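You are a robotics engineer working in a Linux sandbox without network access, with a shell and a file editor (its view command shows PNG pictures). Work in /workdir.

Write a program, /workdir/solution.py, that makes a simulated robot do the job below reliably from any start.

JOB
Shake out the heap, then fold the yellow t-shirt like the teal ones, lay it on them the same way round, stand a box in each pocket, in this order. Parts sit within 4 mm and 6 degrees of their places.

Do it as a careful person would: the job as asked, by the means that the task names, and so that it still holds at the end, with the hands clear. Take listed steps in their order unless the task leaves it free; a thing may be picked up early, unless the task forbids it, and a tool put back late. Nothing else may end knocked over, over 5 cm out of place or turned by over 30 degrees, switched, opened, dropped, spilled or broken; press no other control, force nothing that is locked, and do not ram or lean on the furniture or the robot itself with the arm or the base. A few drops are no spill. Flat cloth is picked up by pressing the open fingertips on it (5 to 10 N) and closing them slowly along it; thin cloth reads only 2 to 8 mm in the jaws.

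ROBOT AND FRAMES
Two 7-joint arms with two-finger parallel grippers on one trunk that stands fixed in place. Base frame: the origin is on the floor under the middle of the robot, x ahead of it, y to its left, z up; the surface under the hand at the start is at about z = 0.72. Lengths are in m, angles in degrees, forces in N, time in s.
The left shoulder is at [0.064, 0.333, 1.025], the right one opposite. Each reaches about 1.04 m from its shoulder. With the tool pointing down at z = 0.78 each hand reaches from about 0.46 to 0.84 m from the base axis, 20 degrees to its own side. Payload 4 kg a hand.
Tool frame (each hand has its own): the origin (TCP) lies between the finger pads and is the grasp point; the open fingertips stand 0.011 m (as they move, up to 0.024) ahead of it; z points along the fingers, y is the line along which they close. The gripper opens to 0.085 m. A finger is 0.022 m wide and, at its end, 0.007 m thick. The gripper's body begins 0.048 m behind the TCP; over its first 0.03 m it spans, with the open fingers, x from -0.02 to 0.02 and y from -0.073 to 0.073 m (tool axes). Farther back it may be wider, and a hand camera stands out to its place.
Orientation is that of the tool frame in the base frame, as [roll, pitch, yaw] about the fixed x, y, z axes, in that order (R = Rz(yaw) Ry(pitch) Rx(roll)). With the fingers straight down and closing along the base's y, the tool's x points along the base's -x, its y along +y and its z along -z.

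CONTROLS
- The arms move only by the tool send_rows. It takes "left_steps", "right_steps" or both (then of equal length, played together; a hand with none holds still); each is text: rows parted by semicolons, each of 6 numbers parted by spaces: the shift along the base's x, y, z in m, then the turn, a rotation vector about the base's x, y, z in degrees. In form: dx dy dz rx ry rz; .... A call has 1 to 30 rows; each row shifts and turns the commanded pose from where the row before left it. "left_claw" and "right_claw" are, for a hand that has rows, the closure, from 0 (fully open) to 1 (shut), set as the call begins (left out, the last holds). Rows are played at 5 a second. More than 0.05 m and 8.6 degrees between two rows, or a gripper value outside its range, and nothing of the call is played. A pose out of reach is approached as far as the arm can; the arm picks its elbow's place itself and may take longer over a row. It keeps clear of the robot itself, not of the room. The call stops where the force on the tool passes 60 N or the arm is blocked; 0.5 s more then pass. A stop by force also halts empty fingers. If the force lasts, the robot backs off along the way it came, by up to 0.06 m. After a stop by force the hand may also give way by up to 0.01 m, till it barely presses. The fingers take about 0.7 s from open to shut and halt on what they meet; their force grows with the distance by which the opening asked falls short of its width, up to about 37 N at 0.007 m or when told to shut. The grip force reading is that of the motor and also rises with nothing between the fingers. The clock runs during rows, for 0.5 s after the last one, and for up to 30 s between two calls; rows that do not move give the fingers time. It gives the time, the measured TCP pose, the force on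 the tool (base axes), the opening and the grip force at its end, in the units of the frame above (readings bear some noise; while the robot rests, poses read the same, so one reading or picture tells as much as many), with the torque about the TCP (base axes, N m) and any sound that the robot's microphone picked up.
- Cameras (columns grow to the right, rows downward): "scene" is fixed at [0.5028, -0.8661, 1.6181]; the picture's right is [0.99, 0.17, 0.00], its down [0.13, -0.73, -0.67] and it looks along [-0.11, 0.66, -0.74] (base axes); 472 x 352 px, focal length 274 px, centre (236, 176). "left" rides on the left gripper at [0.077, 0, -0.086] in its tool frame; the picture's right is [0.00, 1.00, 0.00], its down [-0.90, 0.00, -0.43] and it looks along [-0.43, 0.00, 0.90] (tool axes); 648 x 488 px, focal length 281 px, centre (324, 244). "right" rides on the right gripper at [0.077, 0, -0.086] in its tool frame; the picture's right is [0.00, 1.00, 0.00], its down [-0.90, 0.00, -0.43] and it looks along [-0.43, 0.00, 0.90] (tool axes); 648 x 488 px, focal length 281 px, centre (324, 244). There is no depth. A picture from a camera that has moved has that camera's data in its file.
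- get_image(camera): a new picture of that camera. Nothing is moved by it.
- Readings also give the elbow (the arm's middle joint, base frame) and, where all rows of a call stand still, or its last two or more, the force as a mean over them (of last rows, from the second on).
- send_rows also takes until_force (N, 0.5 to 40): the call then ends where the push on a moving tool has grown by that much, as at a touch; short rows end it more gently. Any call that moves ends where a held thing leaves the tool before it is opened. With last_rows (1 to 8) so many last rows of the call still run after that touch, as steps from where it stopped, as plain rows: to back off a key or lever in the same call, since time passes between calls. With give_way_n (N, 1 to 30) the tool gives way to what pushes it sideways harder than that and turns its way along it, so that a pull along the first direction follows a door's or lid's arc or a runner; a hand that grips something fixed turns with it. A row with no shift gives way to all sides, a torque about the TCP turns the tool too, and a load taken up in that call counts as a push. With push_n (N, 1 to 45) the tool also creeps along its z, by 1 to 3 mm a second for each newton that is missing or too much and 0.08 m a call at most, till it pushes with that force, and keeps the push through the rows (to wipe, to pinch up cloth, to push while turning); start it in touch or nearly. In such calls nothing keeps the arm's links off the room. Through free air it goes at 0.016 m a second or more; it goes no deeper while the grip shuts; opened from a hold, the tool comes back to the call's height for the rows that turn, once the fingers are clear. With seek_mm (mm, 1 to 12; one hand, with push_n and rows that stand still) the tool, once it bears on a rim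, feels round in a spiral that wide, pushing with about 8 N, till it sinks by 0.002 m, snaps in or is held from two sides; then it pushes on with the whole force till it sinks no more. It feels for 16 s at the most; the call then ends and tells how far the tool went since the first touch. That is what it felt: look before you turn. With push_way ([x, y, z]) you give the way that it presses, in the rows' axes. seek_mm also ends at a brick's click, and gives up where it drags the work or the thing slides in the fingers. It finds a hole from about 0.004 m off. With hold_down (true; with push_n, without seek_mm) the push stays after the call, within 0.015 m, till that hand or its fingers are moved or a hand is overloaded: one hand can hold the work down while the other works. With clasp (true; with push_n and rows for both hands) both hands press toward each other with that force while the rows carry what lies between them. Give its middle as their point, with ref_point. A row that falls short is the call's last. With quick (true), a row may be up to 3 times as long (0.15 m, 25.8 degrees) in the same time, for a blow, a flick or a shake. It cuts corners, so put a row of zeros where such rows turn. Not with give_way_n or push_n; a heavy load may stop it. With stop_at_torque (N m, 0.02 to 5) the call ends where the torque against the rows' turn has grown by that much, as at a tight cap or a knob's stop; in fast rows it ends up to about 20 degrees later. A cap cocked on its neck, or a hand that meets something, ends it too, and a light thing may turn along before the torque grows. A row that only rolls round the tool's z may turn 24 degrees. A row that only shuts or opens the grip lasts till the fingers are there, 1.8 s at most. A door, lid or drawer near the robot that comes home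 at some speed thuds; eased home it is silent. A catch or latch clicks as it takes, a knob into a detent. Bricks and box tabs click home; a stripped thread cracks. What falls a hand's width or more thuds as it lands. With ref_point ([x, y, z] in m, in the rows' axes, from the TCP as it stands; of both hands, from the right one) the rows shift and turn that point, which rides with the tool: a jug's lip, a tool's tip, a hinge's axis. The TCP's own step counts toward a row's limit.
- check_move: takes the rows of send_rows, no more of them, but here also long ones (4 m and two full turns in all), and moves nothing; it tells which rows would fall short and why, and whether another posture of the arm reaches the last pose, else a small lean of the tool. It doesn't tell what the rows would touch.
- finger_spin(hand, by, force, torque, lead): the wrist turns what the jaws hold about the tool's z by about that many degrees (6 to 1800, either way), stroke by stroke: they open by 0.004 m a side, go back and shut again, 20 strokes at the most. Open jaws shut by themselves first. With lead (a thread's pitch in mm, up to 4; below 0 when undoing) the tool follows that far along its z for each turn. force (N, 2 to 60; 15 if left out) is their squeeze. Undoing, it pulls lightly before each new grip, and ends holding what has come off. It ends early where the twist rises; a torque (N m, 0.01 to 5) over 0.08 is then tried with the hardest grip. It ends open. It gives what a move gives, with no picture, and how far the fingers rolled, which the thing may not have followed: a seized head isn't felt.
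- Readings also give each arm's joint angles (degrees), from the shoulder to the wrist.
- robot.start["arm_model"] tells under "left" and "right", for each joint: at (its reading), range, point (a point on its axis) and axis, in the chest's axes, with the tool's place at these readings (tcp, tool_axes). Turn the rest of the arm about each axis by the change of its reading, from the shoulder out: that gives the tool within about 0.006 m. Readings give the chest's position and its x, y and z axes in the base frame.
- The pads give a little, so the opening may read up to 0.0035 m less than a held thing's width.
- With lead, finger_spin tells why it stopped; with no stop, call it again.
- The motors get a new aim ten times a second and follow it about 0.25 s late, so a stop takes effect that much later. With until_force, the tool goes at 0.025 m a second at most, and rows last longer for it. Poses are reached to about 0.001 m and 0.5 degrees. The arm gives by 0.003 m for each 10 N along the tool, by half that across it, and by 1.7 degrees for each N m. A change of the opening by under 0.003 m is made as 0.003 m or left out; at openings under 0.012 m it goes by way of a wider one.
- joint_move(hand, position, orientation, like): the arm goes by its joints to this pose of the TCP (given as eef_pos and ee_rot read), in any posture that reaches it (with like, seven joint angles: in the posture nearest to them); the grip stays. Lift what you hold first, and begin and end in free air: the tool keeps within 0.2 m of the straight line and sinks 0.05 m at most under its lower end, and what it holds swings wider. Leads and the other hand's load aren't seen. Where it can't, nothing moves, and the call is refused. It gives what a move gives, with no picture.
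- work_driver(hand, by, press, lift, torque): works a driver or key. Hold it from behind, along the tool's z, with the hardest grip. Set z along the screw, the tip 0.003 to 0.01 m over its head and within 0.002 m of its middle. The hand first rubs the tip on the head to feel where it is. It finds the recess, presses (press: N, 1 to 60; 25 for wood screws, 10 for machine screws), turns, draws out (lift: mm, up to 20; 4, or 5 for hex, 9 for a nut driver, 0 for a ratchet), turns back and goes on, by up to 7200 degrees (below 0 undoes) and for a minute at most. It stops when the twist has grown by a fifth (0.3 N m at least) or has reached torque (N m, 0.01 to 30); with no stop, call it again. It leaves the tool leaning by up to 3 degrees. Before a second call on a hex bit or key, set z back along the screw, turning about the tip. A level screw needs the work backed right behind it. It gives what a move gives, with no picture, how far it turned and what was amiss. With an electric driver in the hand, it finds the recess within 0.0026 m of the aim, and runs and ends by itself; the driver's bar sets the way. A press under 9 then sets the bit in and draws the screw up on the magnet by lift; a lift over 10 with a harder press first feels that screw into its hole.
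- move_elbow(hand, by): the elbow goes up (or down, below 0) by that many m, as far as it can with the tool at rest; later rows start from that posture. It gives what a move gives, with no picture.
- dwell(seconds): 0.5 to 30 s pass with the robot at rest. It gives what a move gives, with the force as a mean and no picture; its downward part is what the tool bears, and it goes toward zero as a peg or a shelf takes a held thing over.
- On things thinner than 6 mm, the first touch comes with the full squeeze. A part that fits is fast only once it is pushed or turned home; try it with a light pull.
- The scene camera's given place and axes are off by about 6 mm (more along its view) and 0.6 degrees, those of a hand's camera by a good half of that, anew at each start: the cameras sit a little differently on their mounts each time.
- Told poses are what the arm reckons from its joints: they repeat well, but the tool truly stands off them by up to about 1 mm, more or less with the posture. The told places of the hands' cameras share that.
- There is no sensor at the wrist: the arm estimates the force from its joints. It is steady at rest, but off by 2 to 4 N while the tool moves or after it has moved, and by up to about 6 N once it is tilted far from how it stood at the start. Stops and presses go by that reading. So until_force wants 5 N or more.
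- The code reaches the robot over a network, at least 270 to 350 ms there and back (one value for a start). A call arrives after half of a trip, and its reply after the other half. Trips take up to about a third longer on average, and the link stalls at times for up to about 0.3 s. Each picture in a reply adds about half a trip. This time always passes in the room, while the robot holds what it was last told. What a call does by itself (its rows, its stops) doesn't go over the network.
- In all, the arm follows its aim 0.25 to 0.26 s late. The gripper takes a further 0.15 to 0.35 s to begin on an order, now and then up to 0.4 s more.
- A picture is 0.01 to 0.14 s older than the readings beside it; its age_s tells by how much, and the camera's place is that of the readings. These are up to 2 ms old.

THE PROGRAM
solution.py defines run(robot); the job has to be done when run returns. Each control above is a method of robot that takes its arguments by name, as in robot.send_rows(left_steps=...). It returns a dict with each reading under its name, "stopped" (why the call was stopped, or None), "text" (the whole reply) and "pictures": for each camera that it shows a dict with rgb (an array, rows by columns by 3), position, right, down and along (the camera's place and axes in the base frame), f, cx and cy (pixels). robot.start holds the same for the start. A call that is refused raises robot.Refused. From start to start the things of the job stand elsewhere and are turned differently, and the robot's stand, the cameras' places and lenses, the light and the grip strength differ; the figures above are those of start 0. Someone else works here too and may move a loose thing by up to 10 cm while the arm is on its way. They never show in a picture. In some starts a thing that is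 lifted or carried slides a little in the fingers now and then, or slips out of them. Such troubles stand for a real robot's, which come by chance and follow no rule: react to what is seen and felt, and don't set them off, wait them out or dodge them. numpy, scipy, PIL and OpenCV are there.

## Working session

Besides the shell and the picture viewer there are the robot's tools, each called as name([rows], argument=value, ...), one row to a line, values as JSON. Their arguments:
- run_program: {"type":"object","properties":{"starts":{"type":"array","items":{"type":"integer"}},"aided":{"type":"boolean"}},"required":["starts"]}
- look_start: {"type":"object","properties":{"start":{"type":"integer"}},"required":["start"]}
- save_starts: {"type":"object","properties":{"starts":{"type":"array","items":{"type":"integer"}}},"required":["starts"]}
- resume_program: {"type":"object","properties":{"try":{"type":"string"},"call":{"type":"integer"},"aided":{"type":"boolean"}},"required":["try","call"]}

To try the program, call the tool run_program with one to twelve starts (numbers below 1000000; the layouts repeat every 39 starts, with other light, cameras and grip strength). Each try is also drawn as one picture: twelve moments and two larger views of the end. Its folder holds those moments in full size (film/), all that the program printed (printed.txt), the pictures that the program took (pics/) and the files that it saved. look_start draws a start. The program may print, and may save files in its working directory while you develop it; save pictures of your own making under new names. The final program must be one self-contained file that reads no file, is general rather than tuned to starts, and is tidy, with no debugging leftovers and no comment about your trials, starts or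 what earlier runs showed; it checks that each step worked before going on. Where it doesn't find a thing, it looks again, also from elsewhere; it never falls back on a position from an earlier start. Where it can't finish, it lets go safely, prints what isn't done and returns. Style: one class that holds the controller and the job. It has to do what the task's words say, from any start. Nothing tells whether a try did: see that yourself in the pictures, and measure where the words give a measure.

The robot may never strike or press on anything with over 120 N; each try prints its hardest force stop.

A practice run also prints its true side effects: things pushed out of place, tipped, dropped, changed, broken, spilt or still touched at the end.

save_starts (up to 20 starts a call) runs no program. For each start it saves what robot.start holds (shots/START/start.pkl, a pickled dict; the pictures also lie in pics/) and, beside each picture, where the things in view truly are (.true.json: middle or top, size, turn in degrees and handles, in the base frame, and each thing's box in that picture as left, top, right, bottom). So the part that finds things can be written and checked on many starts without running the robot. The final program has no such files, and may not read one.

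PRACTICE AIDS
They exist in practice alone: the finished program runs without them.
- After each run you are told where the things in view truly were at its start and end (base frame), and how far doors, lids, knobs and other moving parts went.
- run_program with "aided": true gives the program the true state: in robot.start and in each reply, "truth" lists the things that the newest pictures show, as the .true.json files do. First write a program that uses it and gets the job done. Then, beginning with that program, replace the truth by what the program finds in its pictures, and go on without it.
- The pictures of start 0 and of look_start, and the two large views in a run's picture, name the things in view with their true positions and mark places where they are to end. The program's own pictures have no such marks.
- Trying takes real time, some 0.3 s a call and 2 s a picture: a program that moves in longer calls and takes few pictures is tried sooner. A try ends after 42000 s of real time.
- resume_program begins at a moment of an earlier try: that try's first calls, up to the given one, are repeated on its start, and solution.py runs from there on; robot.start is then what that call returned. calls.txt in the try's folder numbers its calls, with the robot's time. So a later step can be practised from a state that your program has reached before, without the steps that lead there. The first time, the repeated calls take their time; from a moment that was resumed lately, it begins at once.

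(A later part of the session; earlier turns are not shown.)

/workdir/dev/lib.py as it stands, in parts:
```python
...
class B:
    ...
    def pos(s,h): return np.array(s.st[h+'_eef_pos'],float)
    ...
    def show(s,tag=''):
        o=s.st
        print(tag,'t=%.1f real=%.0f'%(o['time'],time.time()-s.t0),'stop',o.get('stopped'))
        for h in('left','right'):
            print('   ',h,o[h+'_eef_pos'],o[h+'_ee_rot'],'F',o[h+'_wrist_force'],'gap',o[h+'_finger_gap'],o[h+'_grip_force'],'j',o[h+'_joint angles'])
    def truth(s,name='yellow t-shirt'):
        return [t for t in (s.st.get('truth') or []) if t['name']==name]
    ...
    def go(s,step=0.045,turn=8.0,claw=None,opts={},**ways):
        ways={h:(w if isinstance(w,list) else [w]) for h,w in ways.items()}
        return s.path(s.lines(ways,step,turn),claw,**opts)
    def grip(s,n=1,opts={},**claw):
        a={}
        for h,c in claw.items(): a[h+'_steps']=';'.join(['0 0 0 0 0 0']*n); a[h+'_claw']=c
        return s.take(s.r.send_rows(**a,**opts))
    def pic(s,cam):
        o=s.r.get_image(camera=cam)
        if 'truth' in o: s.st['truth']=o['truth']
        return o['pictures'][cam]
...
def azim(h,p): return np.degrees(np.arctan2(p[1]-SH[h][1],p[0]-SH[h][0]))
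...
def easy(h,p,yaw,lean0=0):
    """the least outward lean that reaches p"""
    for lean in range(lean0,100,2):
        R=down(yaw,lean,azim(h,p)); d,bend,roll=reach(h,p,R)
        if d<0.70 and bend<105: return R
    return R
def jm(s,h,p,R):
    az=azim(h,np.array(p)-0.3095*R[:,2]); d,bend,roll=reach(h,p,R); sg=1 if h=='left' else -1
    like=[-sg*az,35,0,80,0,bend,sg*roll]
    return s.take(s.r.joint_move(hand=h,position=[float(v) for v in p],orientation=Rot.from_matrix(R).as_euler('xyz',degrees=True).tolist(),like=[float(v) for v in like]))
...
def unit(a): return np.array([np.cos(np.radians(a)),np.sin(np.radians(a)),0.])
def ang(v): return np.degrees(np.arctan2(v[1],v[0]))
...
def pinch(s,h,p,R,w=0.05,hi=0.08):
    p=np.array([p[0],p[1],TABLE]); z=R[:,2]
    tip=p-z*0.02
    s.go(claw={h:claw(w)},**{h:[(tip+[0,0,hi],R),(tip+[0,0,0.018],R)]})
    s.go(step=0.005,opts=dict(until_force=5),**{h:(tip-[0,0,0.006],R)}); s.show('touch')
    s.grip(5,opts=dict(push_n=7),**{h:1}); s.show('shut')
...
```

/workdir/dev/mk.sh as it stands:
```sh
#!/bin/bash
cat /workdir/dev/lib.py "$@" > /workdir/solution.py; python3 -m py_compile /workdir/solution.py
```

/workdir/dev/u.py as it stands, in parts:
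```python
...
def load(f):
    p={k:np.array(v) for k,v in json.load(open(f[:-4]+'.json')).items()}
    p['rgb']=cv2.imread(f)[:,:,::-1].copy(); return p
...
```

run_program(starts=[3,8,13], aided=true)

```text
start 3: the program ran to its end; ended at 41 s after 15 calls; force stops 0; side effects: prize tee is still touched; picture: runs/006_start3/film.png
truly, at the start (base frame, m): yellow t-shirt middle [0.764, 0.536, 0.752], its own corners (two of the hem, then the upper outer ends) [[0.767, 0.457, 0.721], [0.76, 0.529, 0.721], [0.863, 0.584, 0.721], [0.686, 0.482, 0.721]], the middle of its top edge [0.788, 0.62, 0.725], 21% lying open; wafer cube box middle [0.338, -0.485, 0.757], turned 3.0 degrees; wafer cube box middle [0.446, -0.479, 0.757], turned -89.0 degrees; wafer cube box middle [0.509, -0.524, 0.757], turned 10.0 degrees; wafer cube box middle [0.619, -0.462, 0.757], turned 24.0 degrees; wafer cube box middle [0.653, -0.537, 0.755], turned -118.0 degrees; cubes board middle [0.506, -0.478, 0.723], turned -89.0 degrees; prize tray middle [0.51, -0.28, 0.733], turned -90.0 degrees; folded teal t-shirt middle [0.567, -0.278, 0.755], turned -90.0 degrees; folded teal t-shirt middle [0.57, -0.282, 0.734], turned -90.0 degrees; near empty carton flap middle [0.829, -0.184, 1.004], turned to 212.0 degrees (shut 0.0, open 190.0)
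truly, at the end (base frame, m): yellow t-shirt middle [0.603, 0.22, 1.209], its own corners (two of the hem, then the upper outer ends) [[0.547, 0.277, 1.002], [0.57, 0.151, 1.16], [0.656, 0.214, 1.428], [0.587, 0.179, 1.007]], the middle of its top edge [0.687, 0.238, 1.227], 10% lying open; wafer cube box middle [0.338, -0.485, 0.757], turned 3.0 degrees; wafer cube box middle [0.446, -0.479, 0.757], turned -89.0 degrees; wafer cube box middle [0.509, -0.524, 0.757], turned 10.0 degrees; wafer cube box middle [0.619, -0.462, 0.757], turned 24.0 degrees; wafer cube box middle [0.653, -0.537, 0.755], turned -118.0 degrees; near empty carton flap middle [0.829, -0.184, 1.004], turned to 212.0 degrees (shut 0.0, open 190.0); folded teal t-shirt middle [0.567, -0.278, 0.755], turned -90.0 degrees; folded teal t-shirt middle [0.57, -0.282, 0.734], turned -90.0 degrees; prize tray middle [0.51, -0.28, 0.733], turned -90.0 degrees; cubes board middle [0.506, -0.478, 0.723], turned -89.0 degrees
truly, parts that move: near empty carton flap turns from 0 (shut) to 190 (open) degrees: 212 at the start, 212 to 212 on the way, 212 at the end; barcode reader power key slides from 0 (shut) to 2 (open) mm: -0 at the start, -0 to -0 on the way, -0 at the end; barcode reader clear key slides from 0 (shut) to 2 (open) mm: -0 at the start, -0 to -0 on the way, -0 at the end
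look t=17.6 real=11 stop None
    left [0.7144, 0.5358, 1.0] [-179.9, -7.8, 17.2] F [2.6, 1.1, 2.4] gap 0.0851 0.0 j [-10.8, 52.1, 24.2, 35.3, -19.8, 87.2, 7.4]
    right [0.4999, -0.2505, 1.0995] [-110.3, 0.1, -10.1] F [2.9, -1.3, -1.9] gap 0.0851 0.0 j [-49.8, 31.2, -32.2, 99.8, -53.6, 78.2, 33.4]
touch t=24.3 real=39 stop stopped in row 5 (left hand): the force on the tool changed by as much as was asked; the commanded pose now lies on the row's line, as far along as the tool got
    left [0.8333, 0.5974, 0.7454] [179.7, -24.1, 18.9] F [2.6, 0.9, 3.5] gap 0.0504 0.3 j [-13.4, 73.2, 20.2, 40.5, -26.1, 45.0, 11.5]
    right [0.4998, -0.2504, 1.0996] [-110.3, 0.1, -10.1] F [2.5, -1.2, -1.9] gap 0.0851 0.1 j [-49.8, 31.1, -32.1, 99.9, -53.7, 78.2, 33.4]
shut t=27.9 real=82 stop None
    left [0.8357, 0.5978, 0.748] [179.7, -24.4, 19.0] F [2.5, -0.8, 8.6] gap 0.0038 30.1 j [-13.4, 73.2, 20.3, 40.1, -26.0, 45.1, 11.2]
    right [0.4997, -0.2505, 1.0996] [-110.3, 0.1, -10.1] F [2.2, -1.3, -2.1] gap 0.0851 0.0 j [-49.8, 31.1, -32.1, 99.9, -53.7, 78.2, 33.4]
up t=33.3 real=147 stop None
    left [0.6185, 0.2194, 1.4448] [178.7, -51.7, -9.3] F [0.5, -0.7, 0.9] gap 0.0038 29.4 j [20.3, 11.2, 14.9, 39.7, -6.0, 77.8, 1.2]
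    right [0.4998, -0.2504, 1.0996] [-110.3, 0.1, -10.1] F [2.4, -1.1, -1.7] gap 0.0851 0.1 j [-49.8, 31.1, -32.1, 99.9, -53.7, 78.2, 33.4]
[{'name': 'yellow t-shirt', 'centre': [0.609, 0.224, 1.209], 'corners': [[0.708, 0.217, 1.277], [0.667, 0.266, 1.082], [0.544, 0.297, 1.033], [0.58, 0.148, 1.158]], 'top_z': 1.452, 'own_corners': [[0.563, 0.292, 1.003], [0.591, 0.15, 1.159], [0.655, 0.214, 1.427], [0.598, 0.187, 1.006]], 'lies_open': 0.1, 'neck': [0.693, 0.241, 1.229]}]
shaken t=39.5 real=217 stop None
    left [0.6185, 0.22, 1.4443] [178.8, -51.6, -9.3] F [1.1, 0.9, -0.4] gap 0.0038 29.5 j [22.1, 11.3, 17.8, 39.7, -7.2, 77.9, 1.7]
    right [0.4998, -0.2502, 1.0996] [-110.3, 0.1, -10.1] F [2.9, -0.7, -1.5] gap 0.0851 0.1 j [-49.8, 31.1, -32.1, 99.9, -53.7, 78.2, 33.5]
[{'name': 'yellow t-shirt', 'centre': [0.603, 0.22, 1.209], 'corners': [[0.705, 0.22, 1.275], [0.661, 0.258, 1.08], [0.527, 0.279, 1.032], [0.56, 0.151, 1.16]], 'top_z': 1.452, 'own_corners': [[0.547, 0.276, 1.002], [0.571, 0.15, 1.16], [0.656, 0.214, 1.428], [0.587, 0.177, 1.007]], 'lies_open': 0.1, 'neck': [0.686, 0.239, 1.227]}]

start 8: the program ran to its end; ended at 43 s after 15 calls; force stops 0; side effects: prize tee is still touched; picture: runs/006_start8/film.png
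truly, at the start (base frame, m): yellow t-shirt middle [0.707, 0.553, 0.752], its own corners (two of the hem, then the upper outer ends) [[0.698, 0.474, 0.721], [0.703, 0.547, 0.721], [0.813, 0.585, 0.721], [0.622, 0.512, 0.721]], the middle of its top edge [0.744, 0.632, 0.725], 21% lying open; wafer cube box middle [0.324, -0.475, 0.757], turned -92.0 degrees; wafer cube box middle [0.39, -0.475, 0.757], turned -90.0 degrees; wafer cube box middle [0.439, -0.497, 0.757], turned -99.0 degrees; wafer cube box middle [0.546, -0.457, 0.757], turned 30.0 degrees; wafer cube box middle [0.584, -0.537, 0.755], turned -59.0 degrees; cubes board middle [0.45, -0.475, 0.723], turned -90.0 degrees; folded teal t-shirt middle [0.517, -0.278, 0.755], turned -90.0 degrees; folded teal t-shirt middle [0.52, -0.282, 0.734], turned -90.0 degrees; prize tray middle [0.46, -0.28, 0.733], turned -90.0 degrees; strawberry wafer multipack middle [0.801, -0.506, 0.977], turned 87.0 degrees; pandan wafer multipack middle [0.801, -0.509, 0.889], turned 87.0 degrees; left full carton flap middle [0.534, -0.805, 1.122], turned to 243.0 degrees (shut 0.0, open 190.0); near empty carton flap middle [0.779, -0.185, 1.004], turned to 212.0 degrees (shut 0.0, open 190.0); strawberry wafer multipack middle [0.867, -0.508, 0.977], turned 87.0 degrees; pandan wafer multipack middle [0.788, -0.72, 0.889], turned 87.0 degrees
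truly, at the end (base frame, m): yellow t-shirt middle [0.625, 0.222, 1.171], its own corners (two of the hem, then the upper outer ends) [[0.581, 0.27, 0.958], [0.577, 0.251, 1.111], [0.636, 0.216, 1.429], [0.625, 0.181, 0.971]], the middle of its top edge [0.537, 0.222, 1.201], 10% lying open; wafer cube box middle [0.324, -0.475, 0.757], turned -92.0 degrees; wafer cube box middle [0.39, -0.475, 0.757], turned -90.0 degrees; wafer cube box middle [0.439, -0.497, 0.757], turned -99.0 degrees; wafer cube box middle [0.546, -0.457, 0.757], turned 30.0 degrees; wafer cube box middle [0.584, -0.537, 0.755], turned -59.0 degrees; near empty carton flap middle [0.779, -0.185, 1.004], turned to 212.0 degrees (shut 0.0, open 190.0); folded teal t-shirt middle [0.517, -0.278, 0.755], turned -90.0 degrees; folded teal t-shirt middle [0.52, -0.282, 0.734], turned -90.0 degrees; prize tray middle [0.46, -0.28, 0.733], turned -90.0 degrees; strawberry wafer multipack middle [0.801, -0.506, 0.977], turned 87.0 degrees; cubes board middle [0.45, -0.475, 0.723], turned -90.0 degrees
truly, parts that move: left full carton flap turns from 0 (shut) to 190 (open) degrees: 243 at the start, 243 to 243 on the way, 243 at the end; near empty carton flap turns from 0 (shut) to 190 (open) degrees: 212 at the start, 212 to 212 on the way, 212 at the end; barcode reader power key slides from 0 (shut) to 2 (open) mm: -0 at the start, -0 to -0 on the way, -0 at the end; barcode reader clear key slides from 0 (shut) to 2 (open) mm: -0 at the start, -0 to -0 on the way, -0 at the end
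look t=18.1 real=12 stop None
    left [0.6571, 0.5531, 0.9999] [179.8, -0.1, 20.3] F [-1.1, -0.9, 0.2] gap 0.0851 0.0 j [-16.1, 50.1, 15.4, 37.7, -12.0, 93.1, 5.1]
    right [0.5004, -0.2503, 1.1] [-110.2, 0.2, -9.9] F [-0.7, -2.2, -3.0] gap 0.0851 0.0 j [-49.8, 31.4, -32.4, 99.5, -53.5, 78.4, 33.2]
touch t=23.8 real=37 stop stopped in row 4 (left hand): the force on the tool changed by as much as was asked; the commanded pose now lies on the row's line, as far along as the tool got
    left [0.8046, 0.59, 0.7487] [-179.9, -18.0, 19.3] F [0.4, -2.4, 3.4] gap 0.0353 0.2 j [-15.6, 71.9, 12.7, 39.6, -14.7, 51.6, 5.8]
    right [0.5003, -0.2502, 1.1] [-110.2, 0.2, -9.9] F [-0.1, -2.2, -2.2] gap 0.0851 0.0 j [-49.8, 31.4, -32.4, 99.5, -53.5, 78.4, 33.2]
shut t=30.5 real=105 stop None
    left [0.8071, 0.591, 0.7494] [-179.7, -18.3, 19.4] F [-0.6, -2.1, 6.7] gap 0.0059 4.6 j [-15.6, 72.1, 12.9, 39.0, -14.6, 51.6, 5.5]
    right [0.5001, -0.2503, 1.1] [-110.1, 0.2, -9.9] F [-0.1, -2.0, -2.1] gap 0.0851 0.0 j [-49.8, 31.4, -32.4, 99.5, -53.5, 78.4, 33.2]
up t=35.9 real=157 stop None
    left [0.6187, 0.2189, 1.4428] [178.3, -51.4, -9.6] F [2.0, -1.3, -2.5] gap 0.0036 32.6 j [11.6, 11.5, 1.5, 39.3, -1.5, 77.8, -0.3]
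    right [0.5004, -0.2501, 1.0999] [-110.2, 0.2, -9.9] F [0.1, -2.4, -2.4] gap 0.0851 0.0 j [-49.8, 31.4, -32.4, 99.5, -53.5, 78.4, 33.2]
[{'name': 'yellow t-shirt', 'centre': [0.625, 0.216, 1.171], 'corners': [[0.716, 0.243, 1.042], [0.592, 0.276, 1.025], [0.53, 0.215, 1.243], [0.629, 0.14, 0.974]], 'top_z': 1.443, 'own_corners': [[0.587, 0.263, 0.96], [0.582, 0.248, 1.11], [0.636, 0.215, 1.429], [0.619, 0.17, 0.973]], 'lies_open': 0.11, 'neck': [0.54, 0.234, 1.201]}]
shaken t=42.1 real=208 stop None
    left [0.6187, 0.2199, 1.4433] [178.3, -51.4, -9.6] F [1.2, -1.4, -0.9] gap 0.0036 33.1 j [10.8, 11.6, 0.7, 39.0, -1.4, 78.0, -0.2]
    right [0.5002, -0.2501, 1.1] [-110.2, 0.2, -9.9] F [0.3, -3.0, -1.7] gap 0.0851 0.0 j [-49.8, 31.4, -32.4, 99.6, -53.5, 78.4, 33.2]
[{'name': 'yellow t-shirt', 'centre': [0.624, 0.222, 1.171], 'corners': [[0.708, 0.266, 1.042], [0.577, 0.278, 0.962], [0.531, 0.203, 1.243], [0.647, 0.157, 0.975]], 'top_z': 1.444, 'own_corners': [[0.579, 0.269, 0.958], [0.576, 0.251, 1.111], [0.636, 0.216, 1.429], [0.623, 0.183, 0.97]], 'lies_open': 0.11, 'neck': [0.537, 0.222, 1.201]}]

start 13: the program ran to its end; ended at 39 s after 15 calls; force stops 0; side effects: prize tee is still touched; picture: runs/006_start13/film.png
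truly, at the start (base frame, m): yellow t-shirt middle [0.721, 0.595, 0.752], its own corners (two of the hem, then the upper outer ends) [[0.752, 0.521, 0.721], [0.72, 0.587, 0.721], [0.798, 0.674, 0.721], [0.667, 0.517, 0.721]], the middle of its top edge [0.715, 0.682, 0.725], 21% lying open; wafer cube box middle [0.261, -0.519, 0.737], turned -21.0 degrees; wafer cube box middle [0.387, -0.472, 0.757], turned -70.0 degrees; wafer cube box middle [0.456, -0.425, 0.757], turned -88.0 degrees; wafer cube box middle [0.516, -0.447, 0.757], turned 49.0 degrees; wafer cube box middle [0.613, -0.474, 0.757], turned 109.0 degrees; left full carton flap middle [0.534, -0.755, 1.122], turned to 243.0 degrees (shut 0.0, open 190.0); near empty carton flap middle [0.779, -0.134, 1.004], turned to 212.0 degrees (shut 0.0, open 190.0); cubes board middle [0.45, -0.425, 0.723], turned -90.0 degrees; strawberry wafer multipack middle [0.801, -0.456, 0.977], turned 87.0 degrees; pandan wafer multipack middle [0.801, -0.458, 0.889], turned 87.0 degrees; folded teal t-shirt middle [0.517, -0.228, 0.755], turned -90.0 degrees; strawberry wafer multipack middle [0.867, -0.458, 0.977], turned 87.0 degrees; pandan wafer multipack middle [0.788, -0.67, 0.889], turned 87.0 degrees; folded teal t-shirt middle [0.52, -0.232, 0.734], turned -90.0 degrees; prize tray middle [0.46, -0.23, 0.733], turned -90.0 degrees
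truly, at the end (base frame, m): yellow t-shirt middle [0.658, 0.213, 1.231], its own corners (two of the hem, then the upper outer ends) [[0.619, 0.254, 1.174], [0.702, 0.175, 1.014], [0.647, 0.198, 1.033], [0.646, 0.215, 1.434]], the middle of its top edge [0.661, 0.28, 1.235], 12% lying open; wafer cube box middle [0.261, -0.519, 0.737], turned -21.0 degrees; wafer cube box middle [0.387, -0.472, 0.757], turned -70.0 degrees; wafer cube box middle [0.456, -0.425, 0.757], turned -88.0 degrees; wafer cube box middle [0.516, -0.447, 0.757], turned 49.0 degrees; wafer cube box middle [0.613, -0.474, 0.757], turned 109.0 degrees; near empty carton flap middle [0.779, -0.134, 1.004], turned to 212.0 degrees (shut 0.0, open 190.0); folded teal t-shirt middle [0.517, -0.228, 0.755], turned -90.0 degrees; folded teal t-shirt middle [0.52, -0.232, 0.734], turned -90.0 degrees; strawberry wafer multipack middle [0.801, -0.456, 0.977], turned 87.0 degrees; prize tray middle [0.46, -0.23, 0.733], turned -90.0 degrees; cubes board middle [0.45, -0.425, 0.723], turned -90.0 degrees; pandan wafer multipack middle [0.801, -0.458, 0.889], turned 87.0 degrees; strawberry wafer multipack middle [0.867, -0.458, 0.977], turned 87.0 degrees
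truly, parts that move: left full carton flap turns from 0 (shut) to 190 (open) degrees: 243 at the start, 243 to 243 on the way, 243 at the end; near empty carton flap turns from 0 (shut) to 190 (open) degrees: 212 at the start, 212 to 212 on the way, 212 at the end; barcode reader power key slides from 0 (shut) to 2 (open) mm: -0 at the start, -0 to -0 on the way, -0 at the end; barcode reader clear key slides from 0 (shut) to 2 (open) mm: -0 at the start, -0 to -0 on the way, -0 at the end
look t=18.2 real=13 stop None
    left [0.6708, 0.5948, 1.0] [-179.9, -5.8, 23.5] F [1.4, 0.0, -0.3] gap 0.0851 0.1 j [-16.0, 50.0, 24.1, 39.3, -19.0, 87.3, 7.5]
    right [0.5005, -0.2502, 1.1] [-110.1, 0.2, -10.1] F [1.6, 1.5, -2.2] gap 0.0851 0.1 j [-49.2, 31.1, -31.3, 99.7, -54.0, 78.7, 33.6]
touch t=23.8 real=37 stop stopped in row 4 (left hand): the force on the tool changed by as much as was asked; the commanded pose now lies on the row's line, as far along as the tool got
    left [0.6623, 0.51, 0.7477] [179.9, -0.2, 16.4] F [1.8, -0.6, 2.0] gap 0.0357 0.0 j [-7.9, 61.3, 20.0, 63.8, -20.8, 58.0, 12.8]
    right [0.5005, -0.2503, 1.0999] [-110.1, 0.2, -10.1] F [1.8, 1.2, -2.1] gap 0.0851 0.0 j [-49.2, 31.1, -31.3, 99.7, -54.0, 78.7, 33.6]
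shut t=26.5 real=66 stop None
    left [0.6631, 0.5109, 0.7483] [180.0, -0.4, 16.4] F [0.7, -0.8, 6.8] gap 0.0035 26.1 j [-7.9, 61.2, 20.0, 63.9, -20.8, 57.7, 12.8]
    right [0.5003, -0.2504, 1.0999] [-110.1, 0.2, -10.1] F [1.7, 1.1, -2.3] gap 0.0851 0.1 j [-49.2, 31.1, -31.3, 99.7, -54.0, 78.7, 33.6]
up t=31.5 real=119 stop None
    left [0.6194, 0.219, 1.4458] [177.6, -51.4, -8.4] F [2.8, -0.1, -1.4] gap 0.0032 25.4 j [19.1, 11.9, 14.1, 38.2, -6.7, 78.9, 0.9]
    right [0.5005, -0.2502, 1.0999] [-110.1, 0.2, -10.1] F [1.6, 1.7, -2.1] gap 0.0851 0.0 j [-49.2, 31.1, -31.3, 99.7, -54.0, 78.7, 33.6]
[{'name': 'yellow t-shirt', 'centre': [0.658, 0.216, 1.232], 'corners': [[0.697, 0.14, 1.066], [0.704, 0.299, 1.106], [0.599, 0.254, 1.365], [0.606, 0.154, 1.134]], 'top_z': 1.444, 'own_corners': [[0.616, 0.26, 1.177], [0.706, 0.179, 1.015], [0.64, 0.207, 1.033], [0.646, 0.215, 1.434]], 'lies_open': 0.12, 'neck': [0.667, 0.283, 1.236]}]
shaken t=37.9 real=189 stop None
    left [0.6195, 0.2198, 1.446] [178.0, -51.7, -8.6] F [1.1, -0.5, -1.0] gap 0.0032 25.9 j [21.2, 11.5, 17.1, 39.1, -7.5, 78.1, 1.5]
    right [0.5004, -0.2504, 1.0999] [-110.1, 0.2, -10.1] F [1.6, 1.6, -2.3] gap 0.0851 0.0 j [-49.2, 31.1, -31.3, 99.7, -54.0, 78.7, 33.6]
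[{'name': 'yellow t-shirt', 'centre': [0.658, 0.213, 1.231], 'corners': [[0.702, 0.296, 1.104], [0.633, 0.284, 1.271], [0.598, 0.148, 1.136], [0.695, 0.144, 1.056]], 'top_z': 1.444, 'own_corners': [[0.62, 0.254, 1.174], [0.701, 0.176, 1.013], [0.646, 0.198, 1.033], [0.646, 0.215, 1.434]], 'lies_open': 0.11, 'neck': [0.661, 0.28, 1.235]}]
```

```bash
cd /workdir; ls runs
```

```text
002_start1
004_start3
005_start3
006_start13
006_start3
006_start8
```

```bash
cd /workdir; ls runs/006_start3/pics | grep png | tr '\n' ' '; python3 - <<'E'
import cv2,glob,numpy as np
rows=[]
for s in (3,8,13):
    d=f'runs/006_start{s}/pics/'
    L=sorted(glob.glob(d+'*left.png')); R=sorted(glob.glob(d+'*right.png')); S=sorted(glob.glob(d+'*scene.png'))
    rows.append(np.hstack([cv2.resize(cv2.imread(f),(560,420)) for f in (L[2],R[-1],S[-1])]))
cv2.imwrite('dev/a.png',np.vstack(rows))
E
```

```text
000_left.png 000_right.png 000_scene.png 003_left.png 011_left.png 014_right.png 015_scene.png 016_left.png 019_right.png 020_scene.png 
```

View /workdir/dev/a.png

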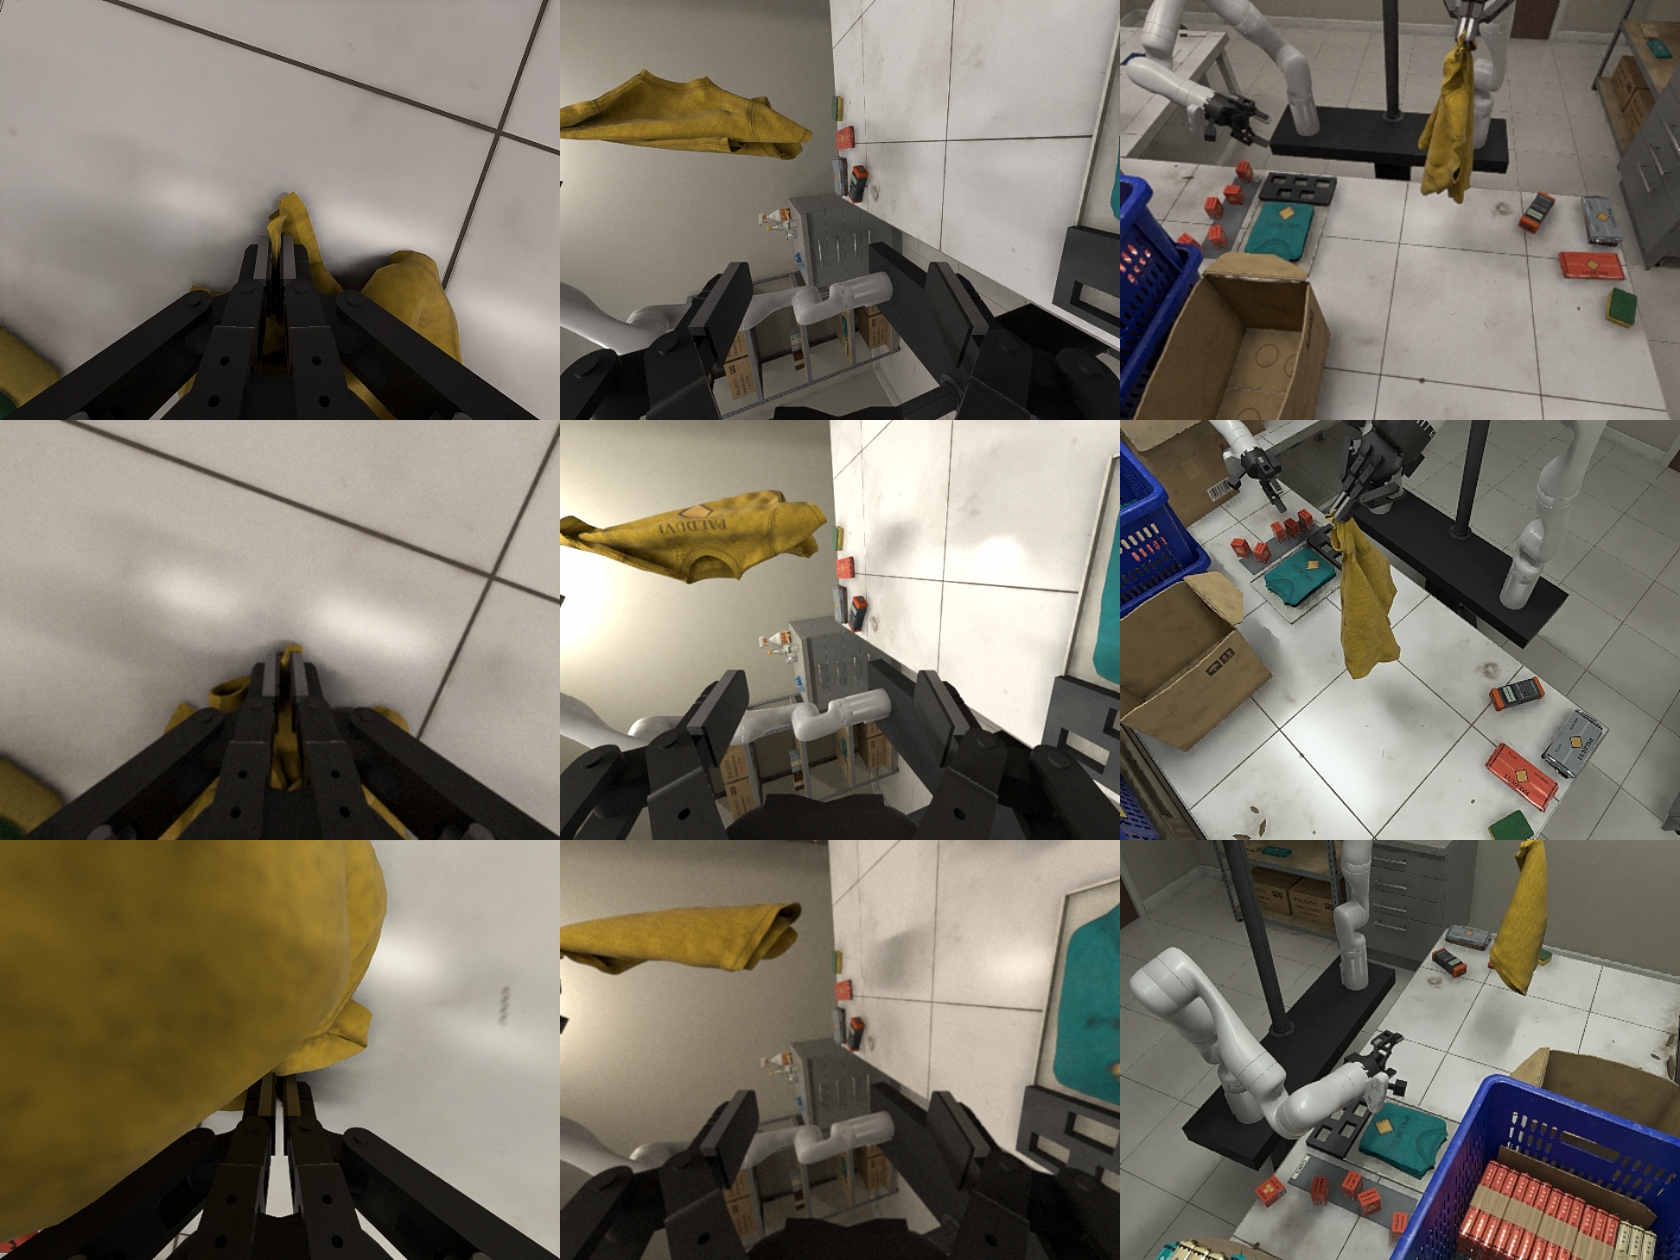

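```bash
cd /workdir; python3 - <<'E'
import pickle
K={}
for s in range(39):
    d=pickle.load(open(f'shots/{s}/start.pkl','rb')); K[(round(d['left_eef_pos'][1],3),round(d['right_eef_pos'][0],3))]=s
open('dev/lib.py','a').write('''
KEYS=%r
def which(b): return min(KEYS.items(),key=lambda kv:abs(kv[0][0]-b.st['left_eef_pos'][1])+abs(kv[0][1]-b.st['right_eef_pos'][0]))[1]
_LOG=open('log.txt','w')
def print(*a):
    _LOG.write(' '.join(str(x) for x in a)+'\\n'); _LOG.flush()
def tt(b):
    T=b.truth()
    if T: print('   truth',T[0]['own_corners'],'neck',T[0]['neck'],'open',T[0]['lies_open'],'top',T[0]['top_z'])
    return T[0] if T else None
def E(h,p,yaw,lean0=0): return (np.array(p,float),easy(h,p,yaw,lean0))
'''%K)
E
cat > dev/e3.py <<'E'
def run(robot):
    b=B(robot); T=b.truth()[0]; n=which(b); print('start',n)
    tr=np.array(b.truth('prize tray')[0]['centre']); yc=tr[1]+0.44; xc=0.55
    c=np.array(T['centre']); oc=np.array(T['own_corners']); a=ang(oc[2]-c)
    near,twist={3:(0,0),8:(0,45),9:(0,-45),14:(0,90),27:(1,0),28:(1,-45),38:(1,45),25:(0,0)}[n]
    p=[c[0]-0.05,c[1],1.0]
    b.jm('left',*E('left',p,180+azim('left',p)))
    b.pic('left')
    b.jm('right',*E('right',[0.45,-0.3,1.1],200))
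    g=oc[3]+0.008*unit(ang(oc[3]-c)) if near else c+0.11*unit(a+4)
    g[2]=0.745
    R=easy('left',g,180+azim('left',g))
    b.go(left=([g[0],g[1],0.88],R))
    b.pinch('left',g,R,0.035)
    y1=(90 if near else 270)+twist
    y0=180+azim('left',g)
    b.go(left=[E('left',[g[0]-0.05,g[1]-0.05,1.1],y0),E('left',[xc,yc,1.26],(y0+y1)/2),E('left',[xc,yc-0.25,1.24],y1)]); b.show('up')
    b.pic('scene'); tt(b)
    b.go(step=0.035,left=[E('left',[xc,yc-0.22,1.17],y1),E('left',[xc,yc+0.15,0.80],y1),E('left',[xc,yc+0.24,0.77],y1-twist)]); b.show('laid')
    b.go(right=E('right',[xc-0.08,yc-0.15,1.0],190)); b.pic('right'); T=tt(b)
    oc=np.array(T['own_corners']); g=oc[2 if near else 3]; g[2]=0.745
    b.pinch('right',g,easy('right',g,270),0.035)
    d=np.linalg.norm(b.pos('left')-b.pos('right')); print('apart',d)
    x0=0.75 if near else 0.38; sg=-1 if near else 1
    def two(x,z,w): return dict(left=E('left',[x,yc+w/2,z],y1-twist),right=E('right',[x,yc-w/2,z],270))
    b.go(**two(xc,1.2,d)); b.show('lifted')
    b.go(step=0.005,opts=dict(until_force=5),left=(b.pos('left')+[0,0.03,0],None),right=(b.pos('right')-[0,0.03,0],None)); b.show('taut')
    d=np.linalg.norm(b.pos('left')-b.pos('right'))-0.005; print('apart',d)
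    b.pic('scene'); tt(b)
    W=[two(x0-sg*0.03,1.17,d),two(x0,1.08,d),two(x0+sg*0.30,0.80,d),two(x0+sg*0.38,0.755,d)]
    b.go(step=0.04,left=[w['left'] for w in W],right=[w['right'] for w in W]); b.show('flat')
    b.grip(2,left=0.5,right=0.5)
    b.go(left=[(b.pos('left')+[0,0,0.06],None),E('left',[0.45,yc+0.25,1.15],200)],right=[(b.pos('right')+[0,0,0.06],None),E('right',[xc-0.1,yc-0.12,1.12],180)])
    b.pic('right'); b.pic('left'); b.pic('scene'); tt(b); b.show('end')
E
dev/mk.sh dev/e3.py
```

```text
(no output)
```

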